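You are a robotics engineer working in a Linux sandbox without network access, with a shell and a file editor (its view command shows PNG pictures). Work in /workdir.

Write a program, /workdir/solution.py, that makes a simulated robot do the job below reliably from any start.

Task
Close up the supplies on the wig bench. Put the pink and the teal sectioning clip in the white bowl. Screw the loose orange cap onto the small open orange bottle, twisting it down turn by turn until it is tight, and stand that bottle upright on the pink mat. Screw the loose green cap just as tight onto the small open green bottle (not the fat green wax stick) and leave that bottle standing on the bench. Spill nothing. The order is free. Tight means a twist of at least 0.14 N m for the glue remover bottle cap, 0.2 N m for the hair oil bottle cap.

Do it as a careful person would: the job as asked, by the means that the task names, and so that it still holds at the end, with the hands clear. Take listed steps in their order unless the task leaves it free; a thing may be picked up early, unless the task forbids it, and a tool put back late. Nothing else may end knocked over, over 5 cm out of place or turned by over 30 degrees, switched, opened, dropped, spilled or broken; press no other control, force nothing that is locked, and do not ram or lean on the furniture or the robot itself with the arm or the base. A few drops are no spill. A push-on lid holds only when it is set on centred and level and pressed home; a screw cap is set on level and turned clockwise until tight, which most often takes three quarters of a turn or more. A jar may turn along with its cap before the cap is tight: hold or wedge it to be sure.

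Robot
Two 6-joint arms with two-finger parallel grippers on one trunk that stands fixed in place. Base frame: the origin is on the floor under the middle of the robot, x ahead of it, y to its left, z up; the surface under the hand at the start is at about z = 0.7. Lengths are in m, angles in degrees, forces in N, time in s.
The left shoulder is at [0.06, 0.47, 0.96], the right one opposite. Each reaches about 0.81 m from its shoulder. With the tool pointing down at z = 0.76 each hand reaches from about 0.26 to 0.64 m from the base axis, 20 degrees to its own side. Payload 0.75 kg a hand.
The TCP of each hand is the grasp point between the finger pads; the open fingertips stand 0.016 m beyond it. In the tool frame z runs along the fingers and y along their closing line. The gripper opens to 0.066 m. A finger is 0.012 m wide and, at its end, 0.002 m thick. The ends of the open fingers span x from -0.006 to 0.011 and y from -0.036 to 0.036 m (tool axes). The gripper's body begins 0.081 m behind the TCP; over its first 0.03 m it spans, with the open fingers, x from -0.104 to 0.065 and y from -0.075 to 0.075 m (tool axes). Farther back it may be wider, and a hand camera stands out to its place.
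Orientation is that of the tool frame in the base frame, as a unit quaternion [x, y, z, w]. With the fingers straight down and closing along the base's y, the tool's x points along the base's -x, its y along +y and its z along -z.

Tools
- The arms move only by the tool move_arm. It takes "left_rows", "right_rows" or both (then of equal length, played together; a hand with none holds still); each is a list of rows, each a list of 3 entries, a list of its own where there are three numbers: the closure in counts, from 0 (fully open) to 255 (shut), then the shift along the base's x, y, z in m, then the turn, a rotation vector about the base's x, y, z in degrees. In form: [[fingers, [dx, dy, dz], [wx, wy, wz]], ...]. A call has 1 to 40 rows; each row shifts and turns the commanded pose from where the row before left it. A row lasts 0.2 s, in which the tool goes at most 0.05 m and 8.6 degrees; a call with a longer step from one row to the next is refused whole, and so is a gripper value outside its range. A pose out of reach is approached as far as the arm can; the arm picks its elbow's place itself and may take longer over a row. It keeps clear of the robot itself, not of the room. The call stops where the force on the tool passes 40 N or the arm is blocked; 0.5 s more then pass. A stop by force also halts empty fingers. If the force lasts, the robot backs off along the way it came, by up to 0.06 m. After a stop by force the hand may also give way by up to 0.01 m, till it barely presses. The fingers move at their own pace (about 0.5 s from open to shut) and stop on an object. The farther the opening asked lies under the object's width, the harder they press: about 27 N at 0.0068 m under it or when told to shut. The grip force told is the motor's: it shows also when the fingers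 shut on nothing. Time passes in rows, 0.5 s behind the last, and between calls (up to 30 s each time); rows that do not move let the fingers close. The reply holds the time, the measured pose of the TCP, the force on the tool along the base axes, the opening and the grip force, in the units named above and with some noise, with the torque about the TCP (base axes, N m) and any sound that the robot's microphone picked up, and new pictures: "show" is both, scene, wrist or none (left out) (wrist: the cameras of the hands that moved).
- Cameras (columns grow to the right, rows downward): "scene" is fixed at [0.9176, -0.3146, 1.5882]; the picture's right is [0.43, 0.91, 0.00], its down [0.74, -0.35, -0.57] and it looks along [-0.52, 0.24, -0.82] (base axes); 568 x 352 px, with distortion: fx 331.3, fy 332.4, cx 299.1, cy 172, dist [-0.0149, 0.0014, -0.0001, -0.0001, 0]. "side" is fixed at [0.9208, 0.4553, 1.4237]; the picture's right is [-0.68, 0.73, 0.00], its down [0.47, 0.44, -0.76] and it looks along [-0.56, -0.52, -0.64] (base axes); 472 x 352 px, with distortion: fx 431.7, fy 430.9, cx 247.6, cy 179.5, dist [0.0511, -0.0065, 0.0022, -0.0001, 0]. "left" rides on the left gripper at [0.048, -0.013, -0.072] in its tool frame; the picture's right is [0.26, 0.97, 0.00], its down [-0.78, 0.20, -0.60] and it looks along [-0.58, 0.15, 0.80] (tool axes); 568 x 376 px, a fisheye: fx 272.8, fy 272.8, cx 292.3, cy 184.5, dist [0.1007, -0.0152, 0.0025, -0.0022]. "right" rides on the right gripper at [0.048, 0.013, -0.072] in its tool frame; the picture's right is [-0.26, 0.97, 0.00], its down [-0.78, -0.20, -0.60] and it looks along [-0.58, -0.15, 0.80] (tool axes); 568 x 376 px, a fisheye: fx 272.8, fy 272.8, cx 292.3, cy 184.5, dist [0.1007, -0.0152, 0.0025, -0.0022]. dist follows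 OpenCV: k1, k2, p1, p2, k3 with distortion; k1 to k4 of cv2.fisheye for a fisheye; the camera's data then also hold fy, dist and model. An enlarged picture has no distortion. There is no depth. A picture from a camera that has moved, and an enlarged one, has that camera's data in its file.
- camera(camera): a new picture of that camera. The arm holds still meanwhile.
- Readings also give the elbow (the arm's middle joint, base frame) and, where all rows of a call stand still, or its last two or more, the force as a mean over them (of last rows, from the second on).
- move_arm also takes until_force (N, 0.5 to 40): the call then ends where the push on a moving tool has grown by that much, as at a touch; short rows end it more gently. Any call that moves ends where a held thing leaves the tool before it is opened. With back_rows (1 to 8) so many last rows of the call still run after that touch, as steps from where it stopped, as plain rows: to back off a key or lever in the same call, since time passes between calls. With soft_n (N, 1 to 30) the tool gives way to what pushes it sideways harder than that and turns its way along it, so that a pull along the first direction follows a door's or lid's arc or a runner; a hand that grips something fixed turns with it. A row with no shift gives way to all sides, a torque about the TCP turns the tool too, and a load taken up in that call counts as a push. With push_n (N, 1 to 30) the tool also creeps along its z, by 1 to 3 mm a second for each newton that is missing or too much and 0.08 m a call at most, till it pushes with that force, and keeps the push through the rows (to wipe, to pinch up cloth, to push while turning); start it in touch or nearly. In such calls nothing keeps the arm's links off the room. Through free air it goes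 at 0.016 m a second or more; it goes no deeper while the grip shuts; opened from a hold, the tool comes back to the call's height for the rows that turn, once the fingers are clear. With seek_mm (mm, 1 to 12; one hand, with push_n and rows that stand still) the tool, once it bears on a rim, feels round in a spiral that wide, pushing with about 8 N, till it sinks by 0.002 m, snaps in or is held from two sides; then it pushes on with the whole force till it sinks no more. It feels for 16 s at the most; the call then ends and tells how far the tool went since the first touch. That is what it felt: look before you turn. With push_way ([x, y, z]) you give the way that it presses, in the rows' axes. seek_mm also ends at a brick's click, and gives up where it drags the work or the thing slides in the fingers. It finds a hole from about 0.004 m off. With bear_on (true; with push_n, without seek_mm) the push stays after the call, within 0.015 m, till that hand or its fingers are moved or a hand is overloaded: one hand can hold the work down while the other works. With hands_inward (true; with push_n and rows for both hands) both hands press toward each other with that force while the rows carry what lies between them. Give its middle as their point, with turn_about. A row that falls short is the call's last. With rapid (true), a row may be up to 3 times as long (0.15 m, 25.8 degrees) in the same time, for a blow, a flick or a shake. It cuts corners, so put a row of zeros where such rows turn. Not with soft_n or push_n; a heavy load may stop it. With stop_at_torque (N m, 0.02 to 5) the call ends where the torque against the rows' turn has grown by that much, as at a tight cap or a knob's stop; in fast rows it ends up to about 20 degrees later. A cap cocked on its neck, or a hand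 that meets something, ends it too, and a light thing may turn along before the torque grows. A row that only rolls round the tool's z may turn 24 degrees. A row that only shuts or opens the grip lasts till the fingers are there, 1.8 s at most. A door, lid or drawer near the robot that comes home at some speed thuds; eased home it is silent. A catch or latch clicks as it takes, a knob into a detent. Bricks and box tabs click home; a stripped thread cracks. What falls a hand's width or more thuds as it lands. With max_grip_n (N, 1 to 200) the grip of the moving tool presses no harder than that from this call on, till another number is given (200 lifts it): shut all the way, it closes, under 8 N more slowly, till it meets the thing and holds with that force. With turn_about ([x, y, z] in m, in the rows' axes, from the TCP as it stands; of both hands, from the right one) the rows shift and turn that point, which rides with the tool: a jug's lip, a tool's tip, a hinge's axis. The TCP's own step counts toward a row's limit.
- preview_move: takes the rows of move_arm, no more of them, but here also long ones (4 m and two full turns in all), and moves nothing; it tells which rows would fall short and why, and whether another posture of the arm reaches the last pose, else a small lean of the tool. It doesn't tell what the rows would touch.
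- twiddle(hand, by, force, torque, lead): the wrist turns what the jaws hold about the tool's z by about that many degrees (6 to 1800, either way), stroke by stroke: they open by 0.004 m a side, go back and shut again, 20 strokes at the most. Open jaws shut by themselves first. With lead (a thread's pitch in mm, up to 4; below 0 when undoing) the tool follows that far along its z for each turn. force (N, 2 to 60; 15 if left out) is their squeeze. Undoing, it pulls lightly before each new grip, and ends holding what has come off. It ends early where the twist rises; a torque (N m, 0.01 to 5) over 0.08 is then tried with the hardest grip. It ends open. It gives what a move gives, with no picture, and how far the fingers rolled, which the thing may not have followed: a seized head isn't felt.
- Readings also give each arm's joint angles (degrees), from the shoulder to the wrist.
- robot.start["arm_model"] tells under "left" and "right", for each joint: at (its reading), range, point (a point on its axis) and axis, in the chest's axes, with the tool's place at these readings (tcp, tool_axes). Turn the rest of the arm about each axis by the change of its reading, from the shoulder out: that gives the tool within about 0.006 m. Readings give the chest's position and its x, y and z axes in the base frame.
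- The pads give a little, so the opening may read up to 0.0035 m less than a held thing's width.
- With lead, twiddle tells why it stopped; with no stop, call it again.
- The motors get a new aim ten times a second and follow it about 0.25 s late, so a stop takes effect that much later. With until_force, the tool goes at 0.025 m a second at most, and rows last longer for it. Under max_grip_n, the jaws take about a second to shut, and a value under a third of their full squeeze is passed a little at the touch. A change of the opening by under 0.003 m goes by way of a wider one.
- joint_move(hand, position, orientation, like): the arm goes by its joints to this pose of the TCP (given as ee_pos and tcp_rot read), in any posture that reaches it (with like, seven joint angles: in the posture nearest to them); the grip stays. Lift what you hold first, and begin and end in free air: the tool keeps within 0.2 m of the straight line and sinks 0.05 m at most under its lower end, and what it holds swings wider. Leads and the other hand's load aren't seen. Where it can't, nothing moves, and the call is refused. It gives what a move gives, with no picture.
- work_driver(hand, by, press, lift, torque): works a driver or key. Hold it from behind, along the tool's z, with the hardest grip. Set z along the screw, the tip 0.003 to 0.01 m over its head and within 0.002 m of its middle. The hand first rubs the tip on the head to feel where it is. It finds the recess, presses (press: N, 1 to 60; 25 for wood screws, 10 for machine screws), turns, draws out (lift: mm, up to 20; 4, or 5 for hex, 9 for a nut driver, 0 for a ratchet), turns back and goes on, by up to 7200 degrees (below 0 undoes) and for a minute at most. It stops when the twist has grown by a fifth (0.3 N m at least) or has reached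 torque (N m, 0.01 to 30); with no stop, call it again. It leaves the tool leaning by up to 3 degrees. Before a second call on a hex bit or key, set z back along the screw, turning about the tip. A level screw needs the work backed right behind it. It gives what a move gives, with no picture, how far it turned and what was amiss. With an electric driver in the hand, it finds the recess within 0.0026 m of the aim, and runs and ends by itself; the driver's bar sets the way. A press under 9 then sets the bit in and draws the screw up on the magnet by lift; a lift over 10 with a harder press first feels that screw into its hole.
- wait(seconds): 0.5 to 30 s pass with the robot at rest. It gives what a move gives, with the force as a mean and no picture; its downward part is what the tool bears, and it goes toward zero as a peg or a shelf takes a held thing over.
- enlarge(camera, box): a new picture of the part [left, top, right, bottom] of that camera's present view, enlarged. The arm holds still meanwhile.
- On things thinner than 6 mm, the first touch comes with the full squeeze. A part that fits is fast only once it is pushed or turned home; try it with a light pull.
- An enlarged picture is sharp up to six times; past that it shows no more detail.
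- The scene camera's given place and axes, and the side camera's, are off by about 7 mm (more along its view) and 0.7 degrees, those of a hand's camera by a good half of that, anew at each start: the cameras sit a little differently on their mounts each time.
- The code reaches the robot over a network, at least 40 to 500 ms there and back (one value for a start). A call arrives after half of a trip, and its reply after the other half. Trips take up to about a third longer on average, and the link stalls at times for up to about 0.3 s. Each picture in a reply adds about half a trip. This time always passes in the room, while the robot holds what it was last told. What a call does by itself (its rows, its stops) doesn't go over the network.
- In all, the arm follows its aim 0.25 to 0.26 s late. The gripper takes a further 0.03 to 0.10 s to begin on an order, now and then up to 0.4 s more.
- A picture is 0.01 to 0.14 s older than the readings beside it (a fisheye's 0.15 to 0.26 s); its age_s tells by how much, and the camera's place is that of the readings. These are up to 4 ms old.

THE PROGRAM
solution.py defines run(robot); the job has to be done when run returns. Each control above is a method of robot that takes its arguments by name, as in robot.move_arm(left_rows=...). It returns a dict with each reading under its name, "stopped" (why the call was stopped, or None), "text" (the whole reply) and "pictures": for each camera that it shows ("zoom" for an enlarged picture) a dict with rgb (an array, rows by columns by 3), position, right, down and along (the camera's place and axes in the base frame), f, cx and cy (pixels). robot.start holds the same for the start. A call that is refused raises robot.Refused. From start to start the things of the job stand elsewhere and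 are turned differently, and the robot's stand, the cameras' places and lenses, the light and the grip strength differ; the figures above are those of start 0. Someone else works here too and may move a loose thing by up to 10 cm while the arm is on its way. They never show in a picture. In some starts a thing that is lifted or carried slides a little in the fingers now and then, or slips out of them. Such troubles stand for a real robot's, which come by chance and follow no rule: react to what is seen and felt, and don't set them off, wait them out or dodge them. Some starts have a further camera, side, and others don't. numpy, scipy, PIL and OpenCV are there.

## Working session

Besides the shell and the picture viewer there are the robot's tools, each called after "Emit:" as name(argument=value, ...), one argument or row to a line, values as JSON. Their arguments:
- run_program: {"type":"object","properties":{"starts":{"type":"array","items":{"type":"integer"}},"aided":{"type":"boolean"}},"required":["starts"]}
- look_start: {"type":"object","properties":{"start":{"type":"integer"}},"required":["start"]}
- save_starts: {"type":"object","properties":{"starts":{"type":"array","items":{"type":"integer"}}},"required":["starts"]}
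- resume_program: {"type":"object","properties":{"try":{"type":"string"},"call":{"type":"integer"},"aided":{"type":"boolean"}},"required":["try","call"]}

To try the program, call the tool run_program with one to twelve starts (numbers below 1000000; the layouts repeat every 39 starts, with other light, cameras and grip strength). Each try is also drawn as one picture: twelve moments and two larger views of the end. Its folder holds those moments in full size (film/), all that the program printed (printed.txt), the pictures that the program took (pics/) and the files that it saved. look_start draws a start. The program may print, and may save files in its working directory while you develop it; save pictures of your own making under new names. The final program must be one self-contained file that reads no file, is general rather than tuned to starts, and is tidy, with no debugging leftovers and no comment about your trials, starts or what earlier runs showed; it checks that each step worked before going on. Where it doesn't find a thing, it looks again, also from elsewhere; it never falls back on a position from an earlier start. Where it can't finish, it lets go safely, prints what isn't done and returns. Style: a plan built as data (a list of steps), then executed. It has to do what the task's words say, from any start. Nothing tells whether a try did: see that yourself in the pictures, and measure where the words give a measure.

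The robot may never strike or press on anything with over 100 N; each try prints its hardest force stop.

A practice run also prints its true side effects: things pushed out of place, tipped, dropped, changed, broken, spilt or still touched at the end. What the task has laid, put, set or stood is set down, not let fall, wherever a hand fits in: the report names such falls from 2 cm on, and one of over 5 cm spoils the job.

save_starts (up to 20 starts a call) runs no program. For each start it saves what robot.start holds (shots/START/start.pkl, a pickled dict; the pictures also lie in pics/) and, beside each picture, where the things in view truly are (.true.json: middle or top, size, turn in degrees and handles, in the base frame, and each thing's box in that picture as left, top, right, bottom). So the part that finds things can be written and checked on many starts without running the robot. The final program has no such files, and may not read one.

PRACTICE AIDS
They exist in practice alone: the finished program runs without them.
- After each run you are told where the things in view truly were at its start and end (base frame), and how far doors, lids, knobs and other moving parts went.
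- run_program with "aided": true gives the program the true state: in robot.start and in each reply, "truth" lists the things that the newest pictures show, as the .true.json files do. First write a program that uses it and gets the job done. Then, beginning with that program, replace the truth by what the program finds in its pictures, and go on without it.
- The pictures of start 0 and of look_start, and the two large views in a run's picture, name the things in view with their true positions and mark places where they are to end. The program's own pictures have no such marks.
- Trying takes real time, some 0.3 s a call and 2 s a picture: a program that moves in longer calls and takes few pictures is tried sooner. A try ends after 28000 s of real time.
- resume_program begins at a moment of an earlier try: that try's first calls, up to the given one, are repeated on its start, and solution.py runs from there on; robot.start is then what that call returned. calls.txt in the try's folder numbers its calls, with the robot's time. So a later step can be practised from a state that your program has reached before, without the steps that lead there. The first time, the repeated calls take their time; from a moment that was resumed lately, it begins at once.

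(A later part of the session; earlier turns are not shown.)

```bash
cd /workdir && cat src/70_worker.py src/80_plan.py
```

```text
# ---------------------------------------------------------------- handling

# Where the hands look from, one after the other: the angle toward the other arm, the distance and the lean.
LOOKOUTS = [(20, 0.33, -10), (50, 0.36, -10), (35, 0.48, 0), (55, 0.3, -25), (0, 0.42, 0)]
TWIST_MARGIN = 0.07


class Worker:
    """What the robot can do with the things. Each skill checks its result and raises Trouble if it failed."""

    def __init__(self, robot, things):
        link = Link(robot)
        self.arms, self.things = [Arm(link, "left"), Arm(link, "right")], things
        self.eyes = Eyes(link, self.arms, things)
        self.planner = Planner(self.arms, self.eyes)
        self.twists = {}
        self.unseen = self.eyes.survey(things)

    def other(self, arm):
        return self.arms[1 - self.arms.index(arm)]

    def look_round(self):
        """Finds every thing anew, from as many lookouts as that takes."""
        unseen = self.things
        for lookout in LOOKOUTS:
            for arm in self.arms:
                self.park(arm, lookout)
            unseen = self.unseen = self.eyes.survey(unseen)
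            if not unseen:
                break

    def fly(self, arm, goal):
        """Takes the empty hand to a pose high over the bench."""
        other = self.other(arm)
        arm.grip(FULL_OPENING)
        if other.held or norm(other.pose().p - arm.pose().p) < 0.2:
            self.follow(arm, goal, 0.15)
        else:
            arm.swing(goal)
        arm.rest()

    def park(self, arm, lookout=LOOKOUTS[0]):
        if not arm.held and not arm.is_at(arm.lookout(*lookout), 0.03):
            self.fly(arm, arm.lookout(*lookout))

    def follow(self, arm, goal, speed):
        for pose in self.planner.route(arm, goal):
            if not arm.is_at(pose, 0.004):
                arm.glide(pose, speed)

    def approach(self, arm, thing, grasp):
        """Brings the hand to where its camera has a clear look at the thing."""
        self.park(self.other(arm))
        self.fly(arm, arm.way_out(thing.pose @ grasp)[1])
        if sideways(grasp):
            arm.settle(arm.way_out(thing.pose @ grasp)[0].shifted(0.035 * UP), 0.004)
            self.eyes.take_height(arm, thing)
        else:
            self.eyes.bench.learn(self.eyes.view(arm.side), self.eyes.known())
        self.eyes.measure(arm, thing, ROUGHLY)

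    def reach(self, arm, thing, grasp):
        """Puts the open fingers round the thing, measuring it at each stage. Returns its pose as last seen."""
        self.approach(arm, thing, grasp)
        arm.grip(thing.shape.opening)
        arm.settle(arm.way_out(thing.pose @ grasp)[0], 0.003)
        return self.centre(arm, thing, grasp, self.eyes.measure(arm, thing))

    def centre(self, arm, thing, grasp, seen):
        for _ in range(3):
            arm.settle(seen @ grasp, speed=0.03)
            seen = self.eyes.measure(arm, thing)
            if arm.is_at(seen @ grasp, 0.0025):
                break
        return seen

    def clasp(self, arm, thing):
        arm.grip(0.0)
        if not arm.grips(thing):
            raise Trouble(f"the fingers did not close on {thing}")

    def take(self, arm, thing, grasp):
        seen = self.reach(arm, thing, grasp)
        load = arm.pose().inverse() @ seen
        self.clasp(arm, thing)
        arm.held, arm.load = thing, load.shifted([0, -load(grasp.along(0.008).p)[1], 0])

    def carry(self, arm, goals, ignored=()):
        """Carries the held thing over the easiest goal, and returns that goal."""
        room = self.planner.room(arm, arm.held, *ignored)
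        _, goal = self.planner.easiest(arm, arm.held, arm.load.inverse(), goals, room)
        if not goal:
            raise Trouble(f"there is no room to put {arm.held} down")
        end = hover(goal) @ arm.load.inverse()
        if arm.held.shape.name == "bottle":
            stops = traced([arm.pose(), *self.planner.route(arm, end)], 0.09, 90)
            for stop in [tool @ arm.load for tool in stops[1:]]:
                if not arm.is_at(stop @ arm.load.inverse(), 0.004):
                    self.check_load(arm, 0.004)
                    arm.glide(stop @ arm.load.inverse(), 0.07)
        else:
            self.follow(arm, end, 0.07)
        arm.rest()
        if arm.held.shape is not CLIP:
            self.check_load(arm)
        return goal

    def check_load(self, arm, tolerance=0.0):
        load = self.eyes.load_of(arm)
        slide = norm(load.p - arm.load.p)
        if slide > tolerance:
            arm.load, arm.held.pose = load, arm.pose() @ load
        if slide > 0.012:
            raise Trouble(f"{arm.held} has slid in the fingers")

    def lower(self, arm, goal, height=0.008, tolerance=0.002):
        """Lowers the held thing from that height till it bears on what is under the goal."""
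        tool = goal @ arm.load.inverse()
        arm.settle(tool.shifted(height * UP), tolerance, 0.04)
        for _ in range(2):
            arm.glide(tool.shifted(-0.003 * UP), 0.02, free=False)

    def release(self, arm, opening):
        arm.rest()
        arm.held = None
        arm.grip(opening)

    def withdraw(self, arm):
        if arm.pose().p[2] < BENCH + TRAVEL_HEIGHT - 0.02:
            for pose, speed in zip(arm.way_out(arm.pose()), (0.05, 0.12)):
                arm.glide(pose, speed, free=False)
            arm.rest()

    def put(self, arm, goals, bowl=None):
        """Sets the held thing down at one of the goals, which may lie in a bowl, and draws the hand back."""
        thing = arm.held
        for _ in range(3):
            goal = self.carry(arm, goals, self.eyes.contents(bowl))
            if bowl:
                before = bowl.pose.p
                self.eyes.measure(arm, bowl, ROUGHLY)
                goal = goal.shifted(bowl.pose.p - before)
            self.lower(arm, goal)
            if bowl or thing.pose.p[2] < goal.p[2] + 0.0055:
                break
            goals = [(cost, pose) for cost, pose in goals if apart(pose.p, goal.p) > 0.03] or goals
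        self.release(arm, thing.shape.opening)
        thing.pose, thing.base = goal, bowl
        self.withdraw(arm)

    def bring(self, thing, goals, bowl=None):
        """Takes the thing to one of the goals; by way of handier spots if neither hand can do it at once."""
        for stops_left in (2, 1, 0):
            choice = self.planner.transfer(thing, goals, self.arms, self.eyes.contents(bowl))
            if choice or not stops_left:
                return self.convey(thing, choice, goals, bowl)
            stops = self.planner.handy_spots(thing)
            self.convey(thing, self.planner.transfer(thing, stops, self.arms), stops)

    def convey(self, thing, choice, goals, bowl=None):
        if not choice:
            raise Trouble(f"neither hand can take {thing} to its place")
        arm, thing.pose, grasp = choice
        self.take(arm, thing, grasp)
        self.put(arm, goals, bowl)
        arm.grip(FULL_OPENING)
        if not bowl:
            self.eyes.measure(arm, thing, ROUGHLY)
        elif not self.eyes.shows_inside(self.eyes.view(arm.side), thing):
            thing.drop()
            raise Trouble(f"{thing} does not show in {bowl}")

    def untangle(self, clip):
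        """Draws the clip over the bench till no cord touches it."""
        for _ in range(3):
            _, arm, grasp = self.planner.holds(clip)[0]
            self.approach(arm, clip, grasp)
            cord = clip.cord_in(self.eyes.zoom(arm.side, clip.pose.p, 0.1))
            if gaps(cord, CLIP_FOOT).min(initial=1) > 0.005 and gaps(cord, (0.035, 0.02)).min(initial=1) > 0:
                return
            arm, grasp, move = self.planner.drawing(clip, cord)
            self.take(arm, clip, grasp)
            arm.glide((clip.pose @ move).along(0.004) @ arm.load.inverse(), 0.03)
            self.let_stand(arm)
            self.withdraw(arm)

    def put_in(self, clip, bowl):
        self.untangle(clip)
        self.bring(clip, self.planner.bowl_spots(clip, bowl), bowl)

    def is_in(self, clip, bowl):
        return clip.base is bowl

    def stand_on_mat(self, bottle):
        self.bring(bottle, self.planner.mat_spots(bottle))

    def is_on_mat(self, bottle):
        bench = self.eyes.bench
        return pick(bench.mat(), bench.cells(bottle.pose.p)) > 0

    def put_back(self, bottle):
        self.bring(bottle, self.planner.spots(replace(bottle, pose=bottle.home), 0.03))

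    def is_near_home(self, bottle):
        return apart(bottle.pose.p, bottle.home.p) < 0.2

    def screw_on(self, cap, bottle, torque):
        station = self.prepare(cap, bottle)
        holder, twister = station.holder, station.twister
        bottle.pose = Pose(bottle.pose.p, station.pose.R)
        self.take(holder, bottle, SIDE_HOLD)
        holder.press(0.008)
        if not cap.base:
            self.seat(twister, holder, cap)
        self.tighten(twister, holder, cap, torque)
        self.clear_hands()

    def is_tight(self, cap, bottle, torque):
        return cap.base is bottle and self.twists.get(cap, 0) >= torque

    def prepare(self, cap, bottle):
        """Stands the bottle where both hands can work on it, with room for them and its cap in reach."""
        station = self.planner.station(bottle, cap)
        for other in self.eyes.known():
            if other.shape.name == "bottle" and other is not bottle and not self.is_on_mat(other):
                roomier = self.planner.station(bottle, cap, other)
                if roomier.cost + 1.5 < station.cost:
                    station = roomier
                    self.bring(other, self.planner.spots(other, 0.07, station))
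        if not station.pose:
            raise Trouble(f"there is no place where both hands reach {bottle}")
        if not cap.base and self.planner.fetching(station.twister, cap, self.planner.room(cap, bottle, station=station)) > 5:
            spots = self.planner.spots(cap, 0.07, station)
            self.bring(cap, [(cost, pose) for cost, pose in spots if apart(pose.p, station.twister.shoulder) < 0.58])
        if apart(station.pose.p, bottle.pose.p) > 0.002:
            self.bring(bottle, [(0.0, station.pose)])
        return station

    def seat(self, twister, holder, cap):
        """Sets the cap level on the neck of the steadied bottle."""
        bottle = holder.held
        neck = [(0.0, bottle.pose.along(BOTTLE_HEIGHT))]
        choice = self.planner.transfer(cap, neck, [twister], [bottle])
        if not choice:
            raise Trouble(f"the {twister.side} hand cannot bring {cap} to its bottle")
        _, cap.pose, grasp = choice
        self.take(twister, cap, grasp)
        goal = self.carry(twister, neck, [bottle])
        for width in (0.003, 0.0045, 0.003, 0.006):
            mouth = Pose(holder.steadied().along(BOTTLE_HEIGHT).p, goal.R)
            for _ in range(3):
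                twister.settle(mouth.along(0.016) @ twister.load.inverse(), 0.003)
                seen = self.eyes.cap_over(holder, cap)
                twister.load = twister.pose().inverse() @ Pose(holder.steadied()(seen.p), cap.pose.R)
                if norm(seen.p[:2]) < 0.004:
                    break
            self.feel_for(twister, mouth, width)
            if cap.pose.p[2] < holder.steadied().p[2] + SEATED + 0.003:
                self.release(twister, CAP.opening)
                cap.base, bottle.shape = bottle, CLOSED_BOTTLE
                return self.withdraw(twister)
        raise Trouble(f"{cap} does not sink onto the neck")

    def feel_for(self, arm, mouth, width):
        """Slides the held cap over a bottle's mouth in a zigzag, bearing on it lightly, till it sinks onto the neck."""
        tool, (outward, aside) = mouth @ arm.load.inverse(), heading(arm.azimuth(mouth.p) + np.array([0, 90]))
        arm.glide(tool.shifted(0.003 * UP - 0.006 * outward), 0.03)
        push, lags, ahead = 0.006, [0.001, 0.001], -0.006
        for side in (1, -1) * 9:
            swing = width + np.clip(lags[-2], 0, 0.003)
            arm.glide(tool.shifted(ahead * outward + side * swing * aside - push * UP), 0.008, free=False)
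            offset = arm.held.pose.p - mouth.p
            if offset[2] < -0.0045:
                return arm.glide(arm.pose().shifted((-0.015 - offset[2]) * UP), 0.015, free=False)
            lags.append(swing - side * offset @ aside)
            if sum(lags[-2:]) < 0.002 and push < 0.013:
                push += 0.002
            elif ahead < 0.0045:
                ahead += 0.001
            else:
                return

    def tighten(self, twister, holder, cap, torque):
        """Turns the cap clockwise, stroke by stroke, till the twist is well over that torque."""
        cap.pose = upright(holder.steadied().along(SEATED).p, bearing(holder.pose().R[:, 2]))
        rolls = self.planner.stroke(twister, cap)
        grasp = TWIST_HOLD.rolled(rolls[0])
        seen = self.reach(twister, cap, grasp)
        friction, twist = np.mean([twister.twist(3) for _ in range(9)][1:]), 0.0
        for _ in range(int(720 / (rolls[-1] - rolls[0]))):
            seen = self.centre(twister, cap, grasp, seen)
            self.clasp(twister, cap)
            twister.press(0.012)
            readings = []
            while len(readings) < len(rolls) - 1 and twist < torque + TWIST_MARGIN:
                readings.append(twister.twist(TWIST_STEP) - friction)
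                twist = max(twist, np.sum(readings[-3:]) / 3)
            self.release(twister, CAP.opening)
            if twist >= torque + TWIST_MARGIN or np.mean(readings) >= torque:
                break
        self.withdraw(twister)
        seen = self.eyes.cap_over(holder, cap)
        if twist < torque or seen.p[2] > SEATED + 0.001 or tilt_of(seen.R[:, 2]) > 6:
            raise Trouble(f"{cap} is not down tight (twist {twist:.2f} N m, rim {1000 * seen.p[2]:.0f} mm high)")
        self.twists[cap] = twist

    def let_stand(self, arm):
        """Makes sure that the held thing stands on what is right under it, and opens the fingers."""
        thing = arm.held
        standing = upright(over(thing.pose.p, 0), bearing(thing.pose.R[:, 0]))
        arm.glide(standing.shifted(-0.002 * UP) @ arm.load.inverse(), 0.02, free=False)
        arm.held, thing.pose = None, standing
        arm.grip(thing.shape.opening)

    def let_go(self, arm):
        """Sets down whatever the hand still holds, and draws it back."""
        thing = arm.held
        if thing and not arm.grips(thing):
            arm.held = None
            thing.drop()
        elif thing and (sideways(arm.pose()) or thing.shape is CLIP and thing.pose.p[2] < BENCH + 0.008):
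            self.let_stand(arm)
        elif thing:
            self.put(arm, self.planner.spots(thing, 0.02))
        arm.grip(max(arm.opening, min(arm.read("width") + 0.02, FULL_OPENING)))
        self.withdraw(arm)

    def clear_hands(self):
        """Lets go with both hands and parks them, one that steadies a bottle last."""
        for arm in sorted(self.arms, key=lambda arm: sideways(arm.pose())):
            self.let_go(arm)
            self.park(arm)

    def start_over(self):
        for _ in range(3):
            try:
                self.clear_hands()
                return self.look_round()
            except Trouble as trouble:
                print(f"While letting go: {trouble}.")


# ---------------------------------------------------------------- the plan

@dataclass
class Step:
    text: str
    action: Callable
    check: Callable
    arguments: tuple
    tries: int = 8

    def unseen(self, worker):
        return [thing for thing in worker.unseen if thing in self.arguments]

    def is_done(self, worker):
        return not self.unseen(worker) and self.check(worker, *self.arguments)

    def attempt(self, worker):
        self.tries -= 1
        if self.unseen(worker):
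            self.tries -= 2
            raise Trouble(f"{self.unseen(worker)[0]} is not to be seen")
        self.action(worker, *self.arguments)


def make_plan():
    """The things of the job, in the order in which they are looked for, and its steps."""
    bowl, teal, pink = Thing("white", BOWL), Thing("teal", CLIP), Thing("pink", CLIP)
    orange, green = Thing("orange", BOTTLE), Thing("green", BOTTLE)
    orange_cap, green_cap = Thing("orange", CAP), Thing("green", CAP)
    return [bowl, orange, green, orange_cap, green_cap, teal, pink], [
        Step("put the pink clip in the bowl", Worker.put_in, Worker.is_in, (pink, bowl)),
        Step("put the teal clip in the bowl", Worker.put_in, Worker.is_in, (teal, bowl)),
        Step("screw the orange cap tight", Worker.screw_on, Worker.is_tight, (orange_cap, orange, 0.14)),
        Step("stand the orange bottle on the mat", Worker.stand_on_mat, Worker.is_on_mat, (orange,)),
        Step("screw the green cap tight", Worker.screw_on, Worker.is_tight, (green_cap, green, 0.2)),
        Step("leave the green bottle standing near its place", Worker.put_back, Worker.is_near_home, (green,)),
    ]


def run(robot):
    things, plan = make_plan()
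    worker = Worker(robot, things)

    def pending():
        return [step for step in plan if step.tries > 0 and not step.is_done(worker)]

    worker.start_over()
    while pending():
        try:
            while pending():
                step = pending()[0]
                step.attempt(worker)
        except Trouble as trouble:
            print(f"Trying to {step.text}: {trouble}.")
        worker.start_over()
    for step in plan:
        print(f"{'Done' if step.is_done(worker) else 'NOT DONE'}: {step.text}.")
    for cap, twist in worker.twists.items():
        print(f"Twist measured on {cap}: {twist:.2f} N m.")
```

```bash
cd /workdir && cat dev/b.sh dev/rd.py dev/t.sh; ls runs | tail -20; ls runs/032_start136; python dev/rd.py 032_start136 left 440-482
```

```text
#!/bin/bash
# dev build (with logging); "final" builds the plain program
cd /workdir; if [ "$1" = final ]; then cat src/*.py > solution.py; else (cat src/*.py; sed -e '/^exec(open/{r dev/spies.py' -e 'd}' dev/wrap.py) > solution.py; fi; python -m py_compile solution.py
import sys,pickle,glob,numpy as np
np.set_printoptions(precision=4,suppress=True,linewidth=200)
L=pickle.load(open(glob.glob(f'/workdir/runs/{sys.argv[1]}/log.pkl')[-1],'rb'))
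side=sys.argv[2]
for r in sys.argv[3:]:
    a,_,b=r.partition('-')
    for i in range(int(a),int(b or a)+1):
        n,k,d=L[i]
        if side+'_ee_pos' not in d or n in('camera','enlarge'): continue
        rows=k.get(side+'_rows')
        s='' if not rows else '%dr %s %s'%(len(rows),(np.sum([r[1] for r in rows],0)*1e3).round(1),np.sum([r[2] for r in rows],0).round(1))
        print(i,n[:5],d['clock'],s,'p',d[side+'_ee_pos'],'F',d[side+'_ft_force'],'M',d[side+'_moment'],'q',d[side+'_joint angles'],'w',d[side+'_width'],'STOP' if d['stopped'] else '')
#!/bin/bash
# t.sh RUN from to [maxlines]
awk -v a=${2:-0} -v b=${3:-99999} '$1>=a && $1<=b && !s[$0]++' /workdir/runs/$1/trace.txt | grep -vE "grip 0.0|  route" | cut -c1-190 | head -${4:-70}
029_start74
030_start55
030_start63
030_start69
030_start75
031_start102
031_start80
031_start87
031_start95
031_start96
031_start98
032_start120
032_start123
032_start130
032_start132
032_start136
032_start138
032_start139
032_start140
032_start143
calls.txt
film
film.png
log.pkl
pics
printed.txt
rec.pkl
solution.py
trace.txt
440 move_ 587.0 8r [8.7 7.1 0. ] [-0.1  0.1  0.4] p [0.4675, 0.0554, 0.8063] F [-12.3, 10.6, 5.0] M [-0.25, -0.06, 0.01] q [45.2, 42.7, 0.0, 76.9, 1.4, 38.9, -3.9] w 0.0222 
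441 move_ 589.4 8r [-11.6  -6.3  -6.3] [ 0.4  0.2 -0.4] p [0.4648, 0.0545, 0.8032] F [4.7, 0.4, 4.1] M [-0.35, -0.24, -0.01] q [45.8, 42.7, 0.0, 77.7, -0.1, 38.0, -2.3] w 0.0222 
442 move_ 591.3 6r [13.1  5.   6.4] [-0.4 -0.2  0.4] p [0.4664, 0.055, 0.802] F [-14.2, 10.3, 3.0] M [-0.22, -0.27, -0.01] q [45.4, 43.2, 0.0, 76.8, 0.8, 38.9, -3.6] w 0.0222 
443 move_ 593.3 6r [ -8.8 -10.    0. ] [ 0.1 -0.1 -0.4] p [0.4652, 0.0541, 0.8021] F [-10.6, 14.8, 3.4] M [-0.22, -0.27, -0.01] q [45.8, 43.3, 0.0, 76.5, 0.0, 39.4, -2.5] w 0.0222 
444 move_ 595.2 6r [10.2  8.6  0. ] [-0.1  0.1  0.4] p [0.4668, 0.0547, 0.802] F [-6.5, 3.2, 4.9] M [0.36, 0.27, -0.08] q [45.4, 43.3, 0.0, 76.4, 1.0, 39.4, -3.8] w 0.0222 
445 move_ 597.2 6r [ -8.8 -10.    0. ] [ 0.1 -0.1 -0.4] p [0.466, 0.0537, 0.8018] F [-10.9, 14.0, 3.8] M [-0.1, 0.02, 0.04] q [45.7, 43.5, 0.0, 76.1, 0.1, 39.6, -2.6] w 0.0222 
446 move_ 599.3 6r [10.2  8.6  0. ] [-0.1  0.1  0.4] p [0.4675, 0.0539, 0.8015] F [-15.6, 12.7, 2.6] M [-0.08, -0.1, -0.01] q [45.3, 43.6, 0.0, 75.9, 1.1, 39.6, -3.8] w 0.0222 
447 move_ 601.3 6r [ -8.8 -10.    0. ] [ 0.1 -0.1 -0.4] p [0.4681, 0.0523, 0.8018] F [-12.3, 18.0, 4.0] M [-0.28, -0.18, 0.03] q [45.6, 44.0, 0.0, 75.1, 0.1, 40.2, -2.6] w 0.0222 
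448 move_ 603.0 5r [12.2  6.7  1.1] [-0.7 -0.5  0.4] p [0.4713, 0.051, 0.8019] F [-16.2, 13.1, 4.4] M [0.21, 0.11, -0.05] q [45.3, 44.3, 0.0, 74.6, 1.2, 39.9, -3.8] w 0.0222 
449 move_ 605.2 7r [-10.8  -8.1  -1.1] [ 0.7  0.5 -0.4] p [0.4704, 0.0507, 0.8012] F [-12.2, 17.4, 3.4] M [-0.28, -0.22, 0.07] q [45.6, 44.6, 0.0, 74.1, 0.3, 40.7, -2.7] w 0.0222 
450 move_ 606.5 3r [ 8.4  3.6 44.2] [-1.6 -1.4  0.5] p [0.4707, 0.0505, 0.8194] F [0.2, -2.0, -7.7] M [-0.19, -0.3, 0.0] q [45.5, 43.0, 0.0, 73.2, 0.5, 43.4, -2.9] w 0.0222 
451 move_ 607.5 1r [ -2.7   1.5 -14.6] [ 1.   0.9 -0.2] p [0.4717, 0.0498, 0.8204] F [4.9, -4.5, -0.7] M [0.37, 0.23, 0.01] q [45.5, 42.9, 0.0, 73.2, 0.5, 43.2, -3.0] w 0.0222 
453 move_ 609.8 4r [-2.8  4.6  1.2] [-1.2 -0.9 -0. ] p [0.467, 0.0543, 0.8126] F [14.0, -15.8, -5.8] M [0.34, 0.23, -0.05] q [45.4, 42.4, 0.0, 75.9, 0.8, 40.8, -3.2] w 0.0222 
454 move_ 612.5 10r [ -1.4   9.6 -39. ] [ 2.   2.  -0.1] p [0.4682, 0.0552, 0.8058] F [4.2, -8.6, 11.1] M [0.26, 0.21, -0.05] q [45.1, 42.5, 0.0, 77.4, 1.6, 37.9, -4.4] w 0.0222 
455 move_ 614.7 7r [ -5.3 -12.9   6. ] [-0.2 -0.5 -0.2] p [0.4684, 0.0529, 0.8061] F [-10.6, 13.9, 6.7] M [-0.34, -0.22, 0.08] q [45.5, 43.0, 0.0, 76.4, 0.4, 38.8, -2.8] w 0.0222 
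456 move_ 617.0 8r [11.3  9.6  0. ] [-0.1  0.1  0.2] p [0.4698, 0.0546, 0.806] F [-13.4, 7.9, 6.5] M [-0.3, -0.36, -0.01] q [45.1, 43.1, 0.0, 76.3, 1.7, 38.9, -4.4] w 0.0222 
457 move_ 619.4 8r [-11.3 -12.4   0. ] [ 0.1 -0.1 -0.1] p [0.467, 0.0531, 0.8024] F [-9.2, 15.7, 3.1] M [-0.3, -0.2, 0.03] q [45.6, 43.5, 0.0, 76.0, 0.2, 39.4, -2.7] w 0.0222 
458 move_ 621.5 7r [12.7 11.   0. ] [-0.1  0.1  0.1] p [0.4684, 0.0536, 0.8015] F [-13.2, 8.0, 3.8] M [0.14, 0.04, -0.01] q [45.2, 43.7, 0.0, 75.8, 1.7, 39.5, -4.4] w 0.0222 
459 move_ 623.5 6r [-11.3 -12.4   0. ] [ 0.1 -0.1 -0.1] p [0.4674, 0.0527, 0.7999] F [-11.3, 15.4, 3.8] M [-0.05, -0.02, 0.02] q [45.6, 43.9, 0.0, 75.7, 0.4, 39.4, -2.7] w 0.0222 
460 move_ 625.3 5r [ -4.2   4.4 -15.1] [0.2 0.2 0. ] p [0.4682, 0.0534, 0.7965] F [5.8, -0.1, 13.1] M [0.55, 0.45, 0.01] q [45.6, 43.9, 0.0, 76.7, 0.1, 37.6, -2.9] w 0.0222 
461 move_ 626.2 1r [ 9.9  1.5 21.9] [-1.5 -1.9  0.1] p [0.4679, 0.0534, 0.7963] F [11.5, -12.8, 1.0] M [0.39, 0.36, 0.03] q [45.6, 43.7, 0.0, 77.2, 0.2, 36.9, -2.9] w 0.0222 
462 move_ 627.4 1r [0. 0. 0.] [0. 0. 0.] p [0.4664, 0.0555, 0.7938] F [8.4, -9.8, -0.7] M [0.31, 0.29, 0.03] q [45.5, 43.6, 0.0, 77.9, 0.2, 36.4, -2.9] w 0.0441 
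463 move_ 629.2 5r [-14.2  14.8  36.5] [-0.4 -0.4  0. ] p [0.4531, 0.0699, 0.8238] F [12.0, -13.5, -6.1] M [-0.21, -0.29, -0.02] q [45.4, 37.2, 0.0, 83.8, 0.3, 37.1, -3.1] w 0.0441 
464 move_ 630.5 3r [-11.6  10.9  29. ] [ 0.1  0.  -0.1] p [0.4432, 0.0805, 0.855] F [12.2, -12.7, -5.2] M [-0.22, -0.25, -0.02] q [45.4, 31.7, 0.0, 87.0, 0.3, 39.3, -3.1] w 0.0441 
465 move_ 631.5 1r [-0.5  2.8 -9.3] [0.1 0.3 0. ] p [0.4413, 0.0828, 0.85] F [10.2, -10.5, -2.5] M [0.33, 0.24, -0.03] q [45.4, 31.6, 0.0, 88.2, 0.4, 38.0, -3.2] w 0.0441 
466 move_ 632.8 1r [0. 0. 0.] [0. 0. 0.] p [0.4409, 0.0833, 0.8498] F [8.4, -9.9, -2.0] M [0.34, 0.24, -0.01] q [45.3, 31.6, 0.0, 88.3, 0.4, 38.1, -3.3] w 0.066 
467 move_ 636.5 15r [ 5.9 -0.9 -9.1] [-6.8 13.  78.3] p [0.4484, 0.0802, 0.8539] F [-13.2, 15.0, 0.7] M [-0.29, -0.23, -0.12] q [49.2, 39.9, 0.0, 70.6, -13.0, 61.4, 86.2] w 0.066 
468 move_ 640.3 15r [ 4.5 -7.1  4.6] [-8.  12.7 76.7] p [0.453, 0.0724, 0.8585] F [-16.2, 17.3, -0.4] M [-0.17, -0.34, -0.06] q [45.4, 51.7, 0.0, 46.2, -0.2, 85.1, 153.7] w 0.066 
469 move_ 641.3 1r [-1.4  0.3  8.5] [-0.6 -0.6 -0.4] p [0.4513, 0.0739, 0.8557] F [14.5, -14.9, 0.4] M [0.21, 0.3, 0.0] q [45.4, 51.6, 0.0, 46.9, -0.1, 84.9, 153.7] w 0.066 
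472 move_ 644.8 1r [0. 0. 0.] [0. 0. 0.] p [0.4506, 0.0744, 0.853] F [16.4, -17.9, -0.3] M [0.33, 0.23, 0.01] q [45.4, 51.5, 0.0, 47.6, -0.1, 84.3, 153.7] w 0.0441 
473 move_ 646.3 4r [ 11.5 -15.7 -32.6] [1.1 1.1 0.5] p [0.4662, 0.0586, 0.8343] F [-22.3, 21.6, -0.6] M [-0.28, -0.26, -0.06] q [45.4, 61.7, 0.0, 31.4, -0.1, 90.9, 154.2] w 0.0441 
474 move_ 647.5 2r [ 6.4 -8.7 34.9] [-3.4 -3.3 -0.7] p [0.4691, 0.0519, 0.8443] F [9.2, -9.1, -5.0] M [-0.05, 0.03, 0.04] q [45.6, 60.3, 0.0, 32.1, 0.0, 89.0, 154.1] w 0.0441 
475 move_ 648.6 2r [ -3.7   8.7 -32.4] [3.  2.9 0.8] p [0.4683, 0.0553, 0.8417] F [-1.8, 1.5, 3.4] M [-0.3, -0.19, -0.05] q [45.5, 60.5, 0.0, 32.2, 0.0, 89.6, 154.2] w 0.0441 
476 move_ 649.8 2r [-3.6  0.3 -3.2] [ 0.7  0.6 -0.6] p [0.465, 0.0584, 0.8355] F [-18.9, 19.6, -0.9] M [-0.34, -0.16, -0.02] q [45.5, 61.3, 0.0, 32.0, -0.1, 90.7, 154.1] w 0.0441 
477 move_ 650.9 2r [ 2.  -2.8 -0.2] [-0.6 -0.8  0.2] p [0.4662, 0.0561, 0.8334] F [4.0, -4.0, 3.7] M [0.2, 0.26, -0.04] q [45.6, 61.4, 0.0, 32.2, -0.1, 89.6, 154.2] w 0.0441 
478 move_ 651.9 1r [-1.6  2.8  6.2] [0.  0.2 0. ] p [0.4612, 0.0607, 0.8237] F [20.6, -19.3, -1.9] M [0.23, 0.31, -0.03] q [45.6, 60.9, 0.0, 35.0, -0.1, 88.8, 154.2] w 0.0441 
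480 move_ 654.1 5r [  0.6  -3.3 -41.2] [ 0.3  0.  -0.1] p [0.4629, 0.0559, 0.7983] F [-14.7, 16.7, 3.2] M [0.22, 0.35, -0.01] q [45.8, 63.5, 0.0, 34.7, -0.1, 85.8, 154.5] w 0.0441 
481 move_ 655.3 2r [1.2 2.7 0.1] [0.3 0.2 0. ] p [0.4625, 0.0566, 0.7957] F [7.7, -9.5, 2.8] M [0.18, 0.33, 0.05] q [45.8, 63.3, 0.0, 35.6, -0.2, 85.1, 154.5] w 0.0441 
482 move_ 656.6 3r [0.4 1.3 0. ] [ 0.2  0.1 -0. ] p [0.4632, 0.059, 0.7941] F [6.5, -6.1, 2.0] M [0.12, 0.27, 0.06] q [45.6, 63.3, 0.0, 35.9, -0.2, 85.1, 154.3] w 0.0441 
```

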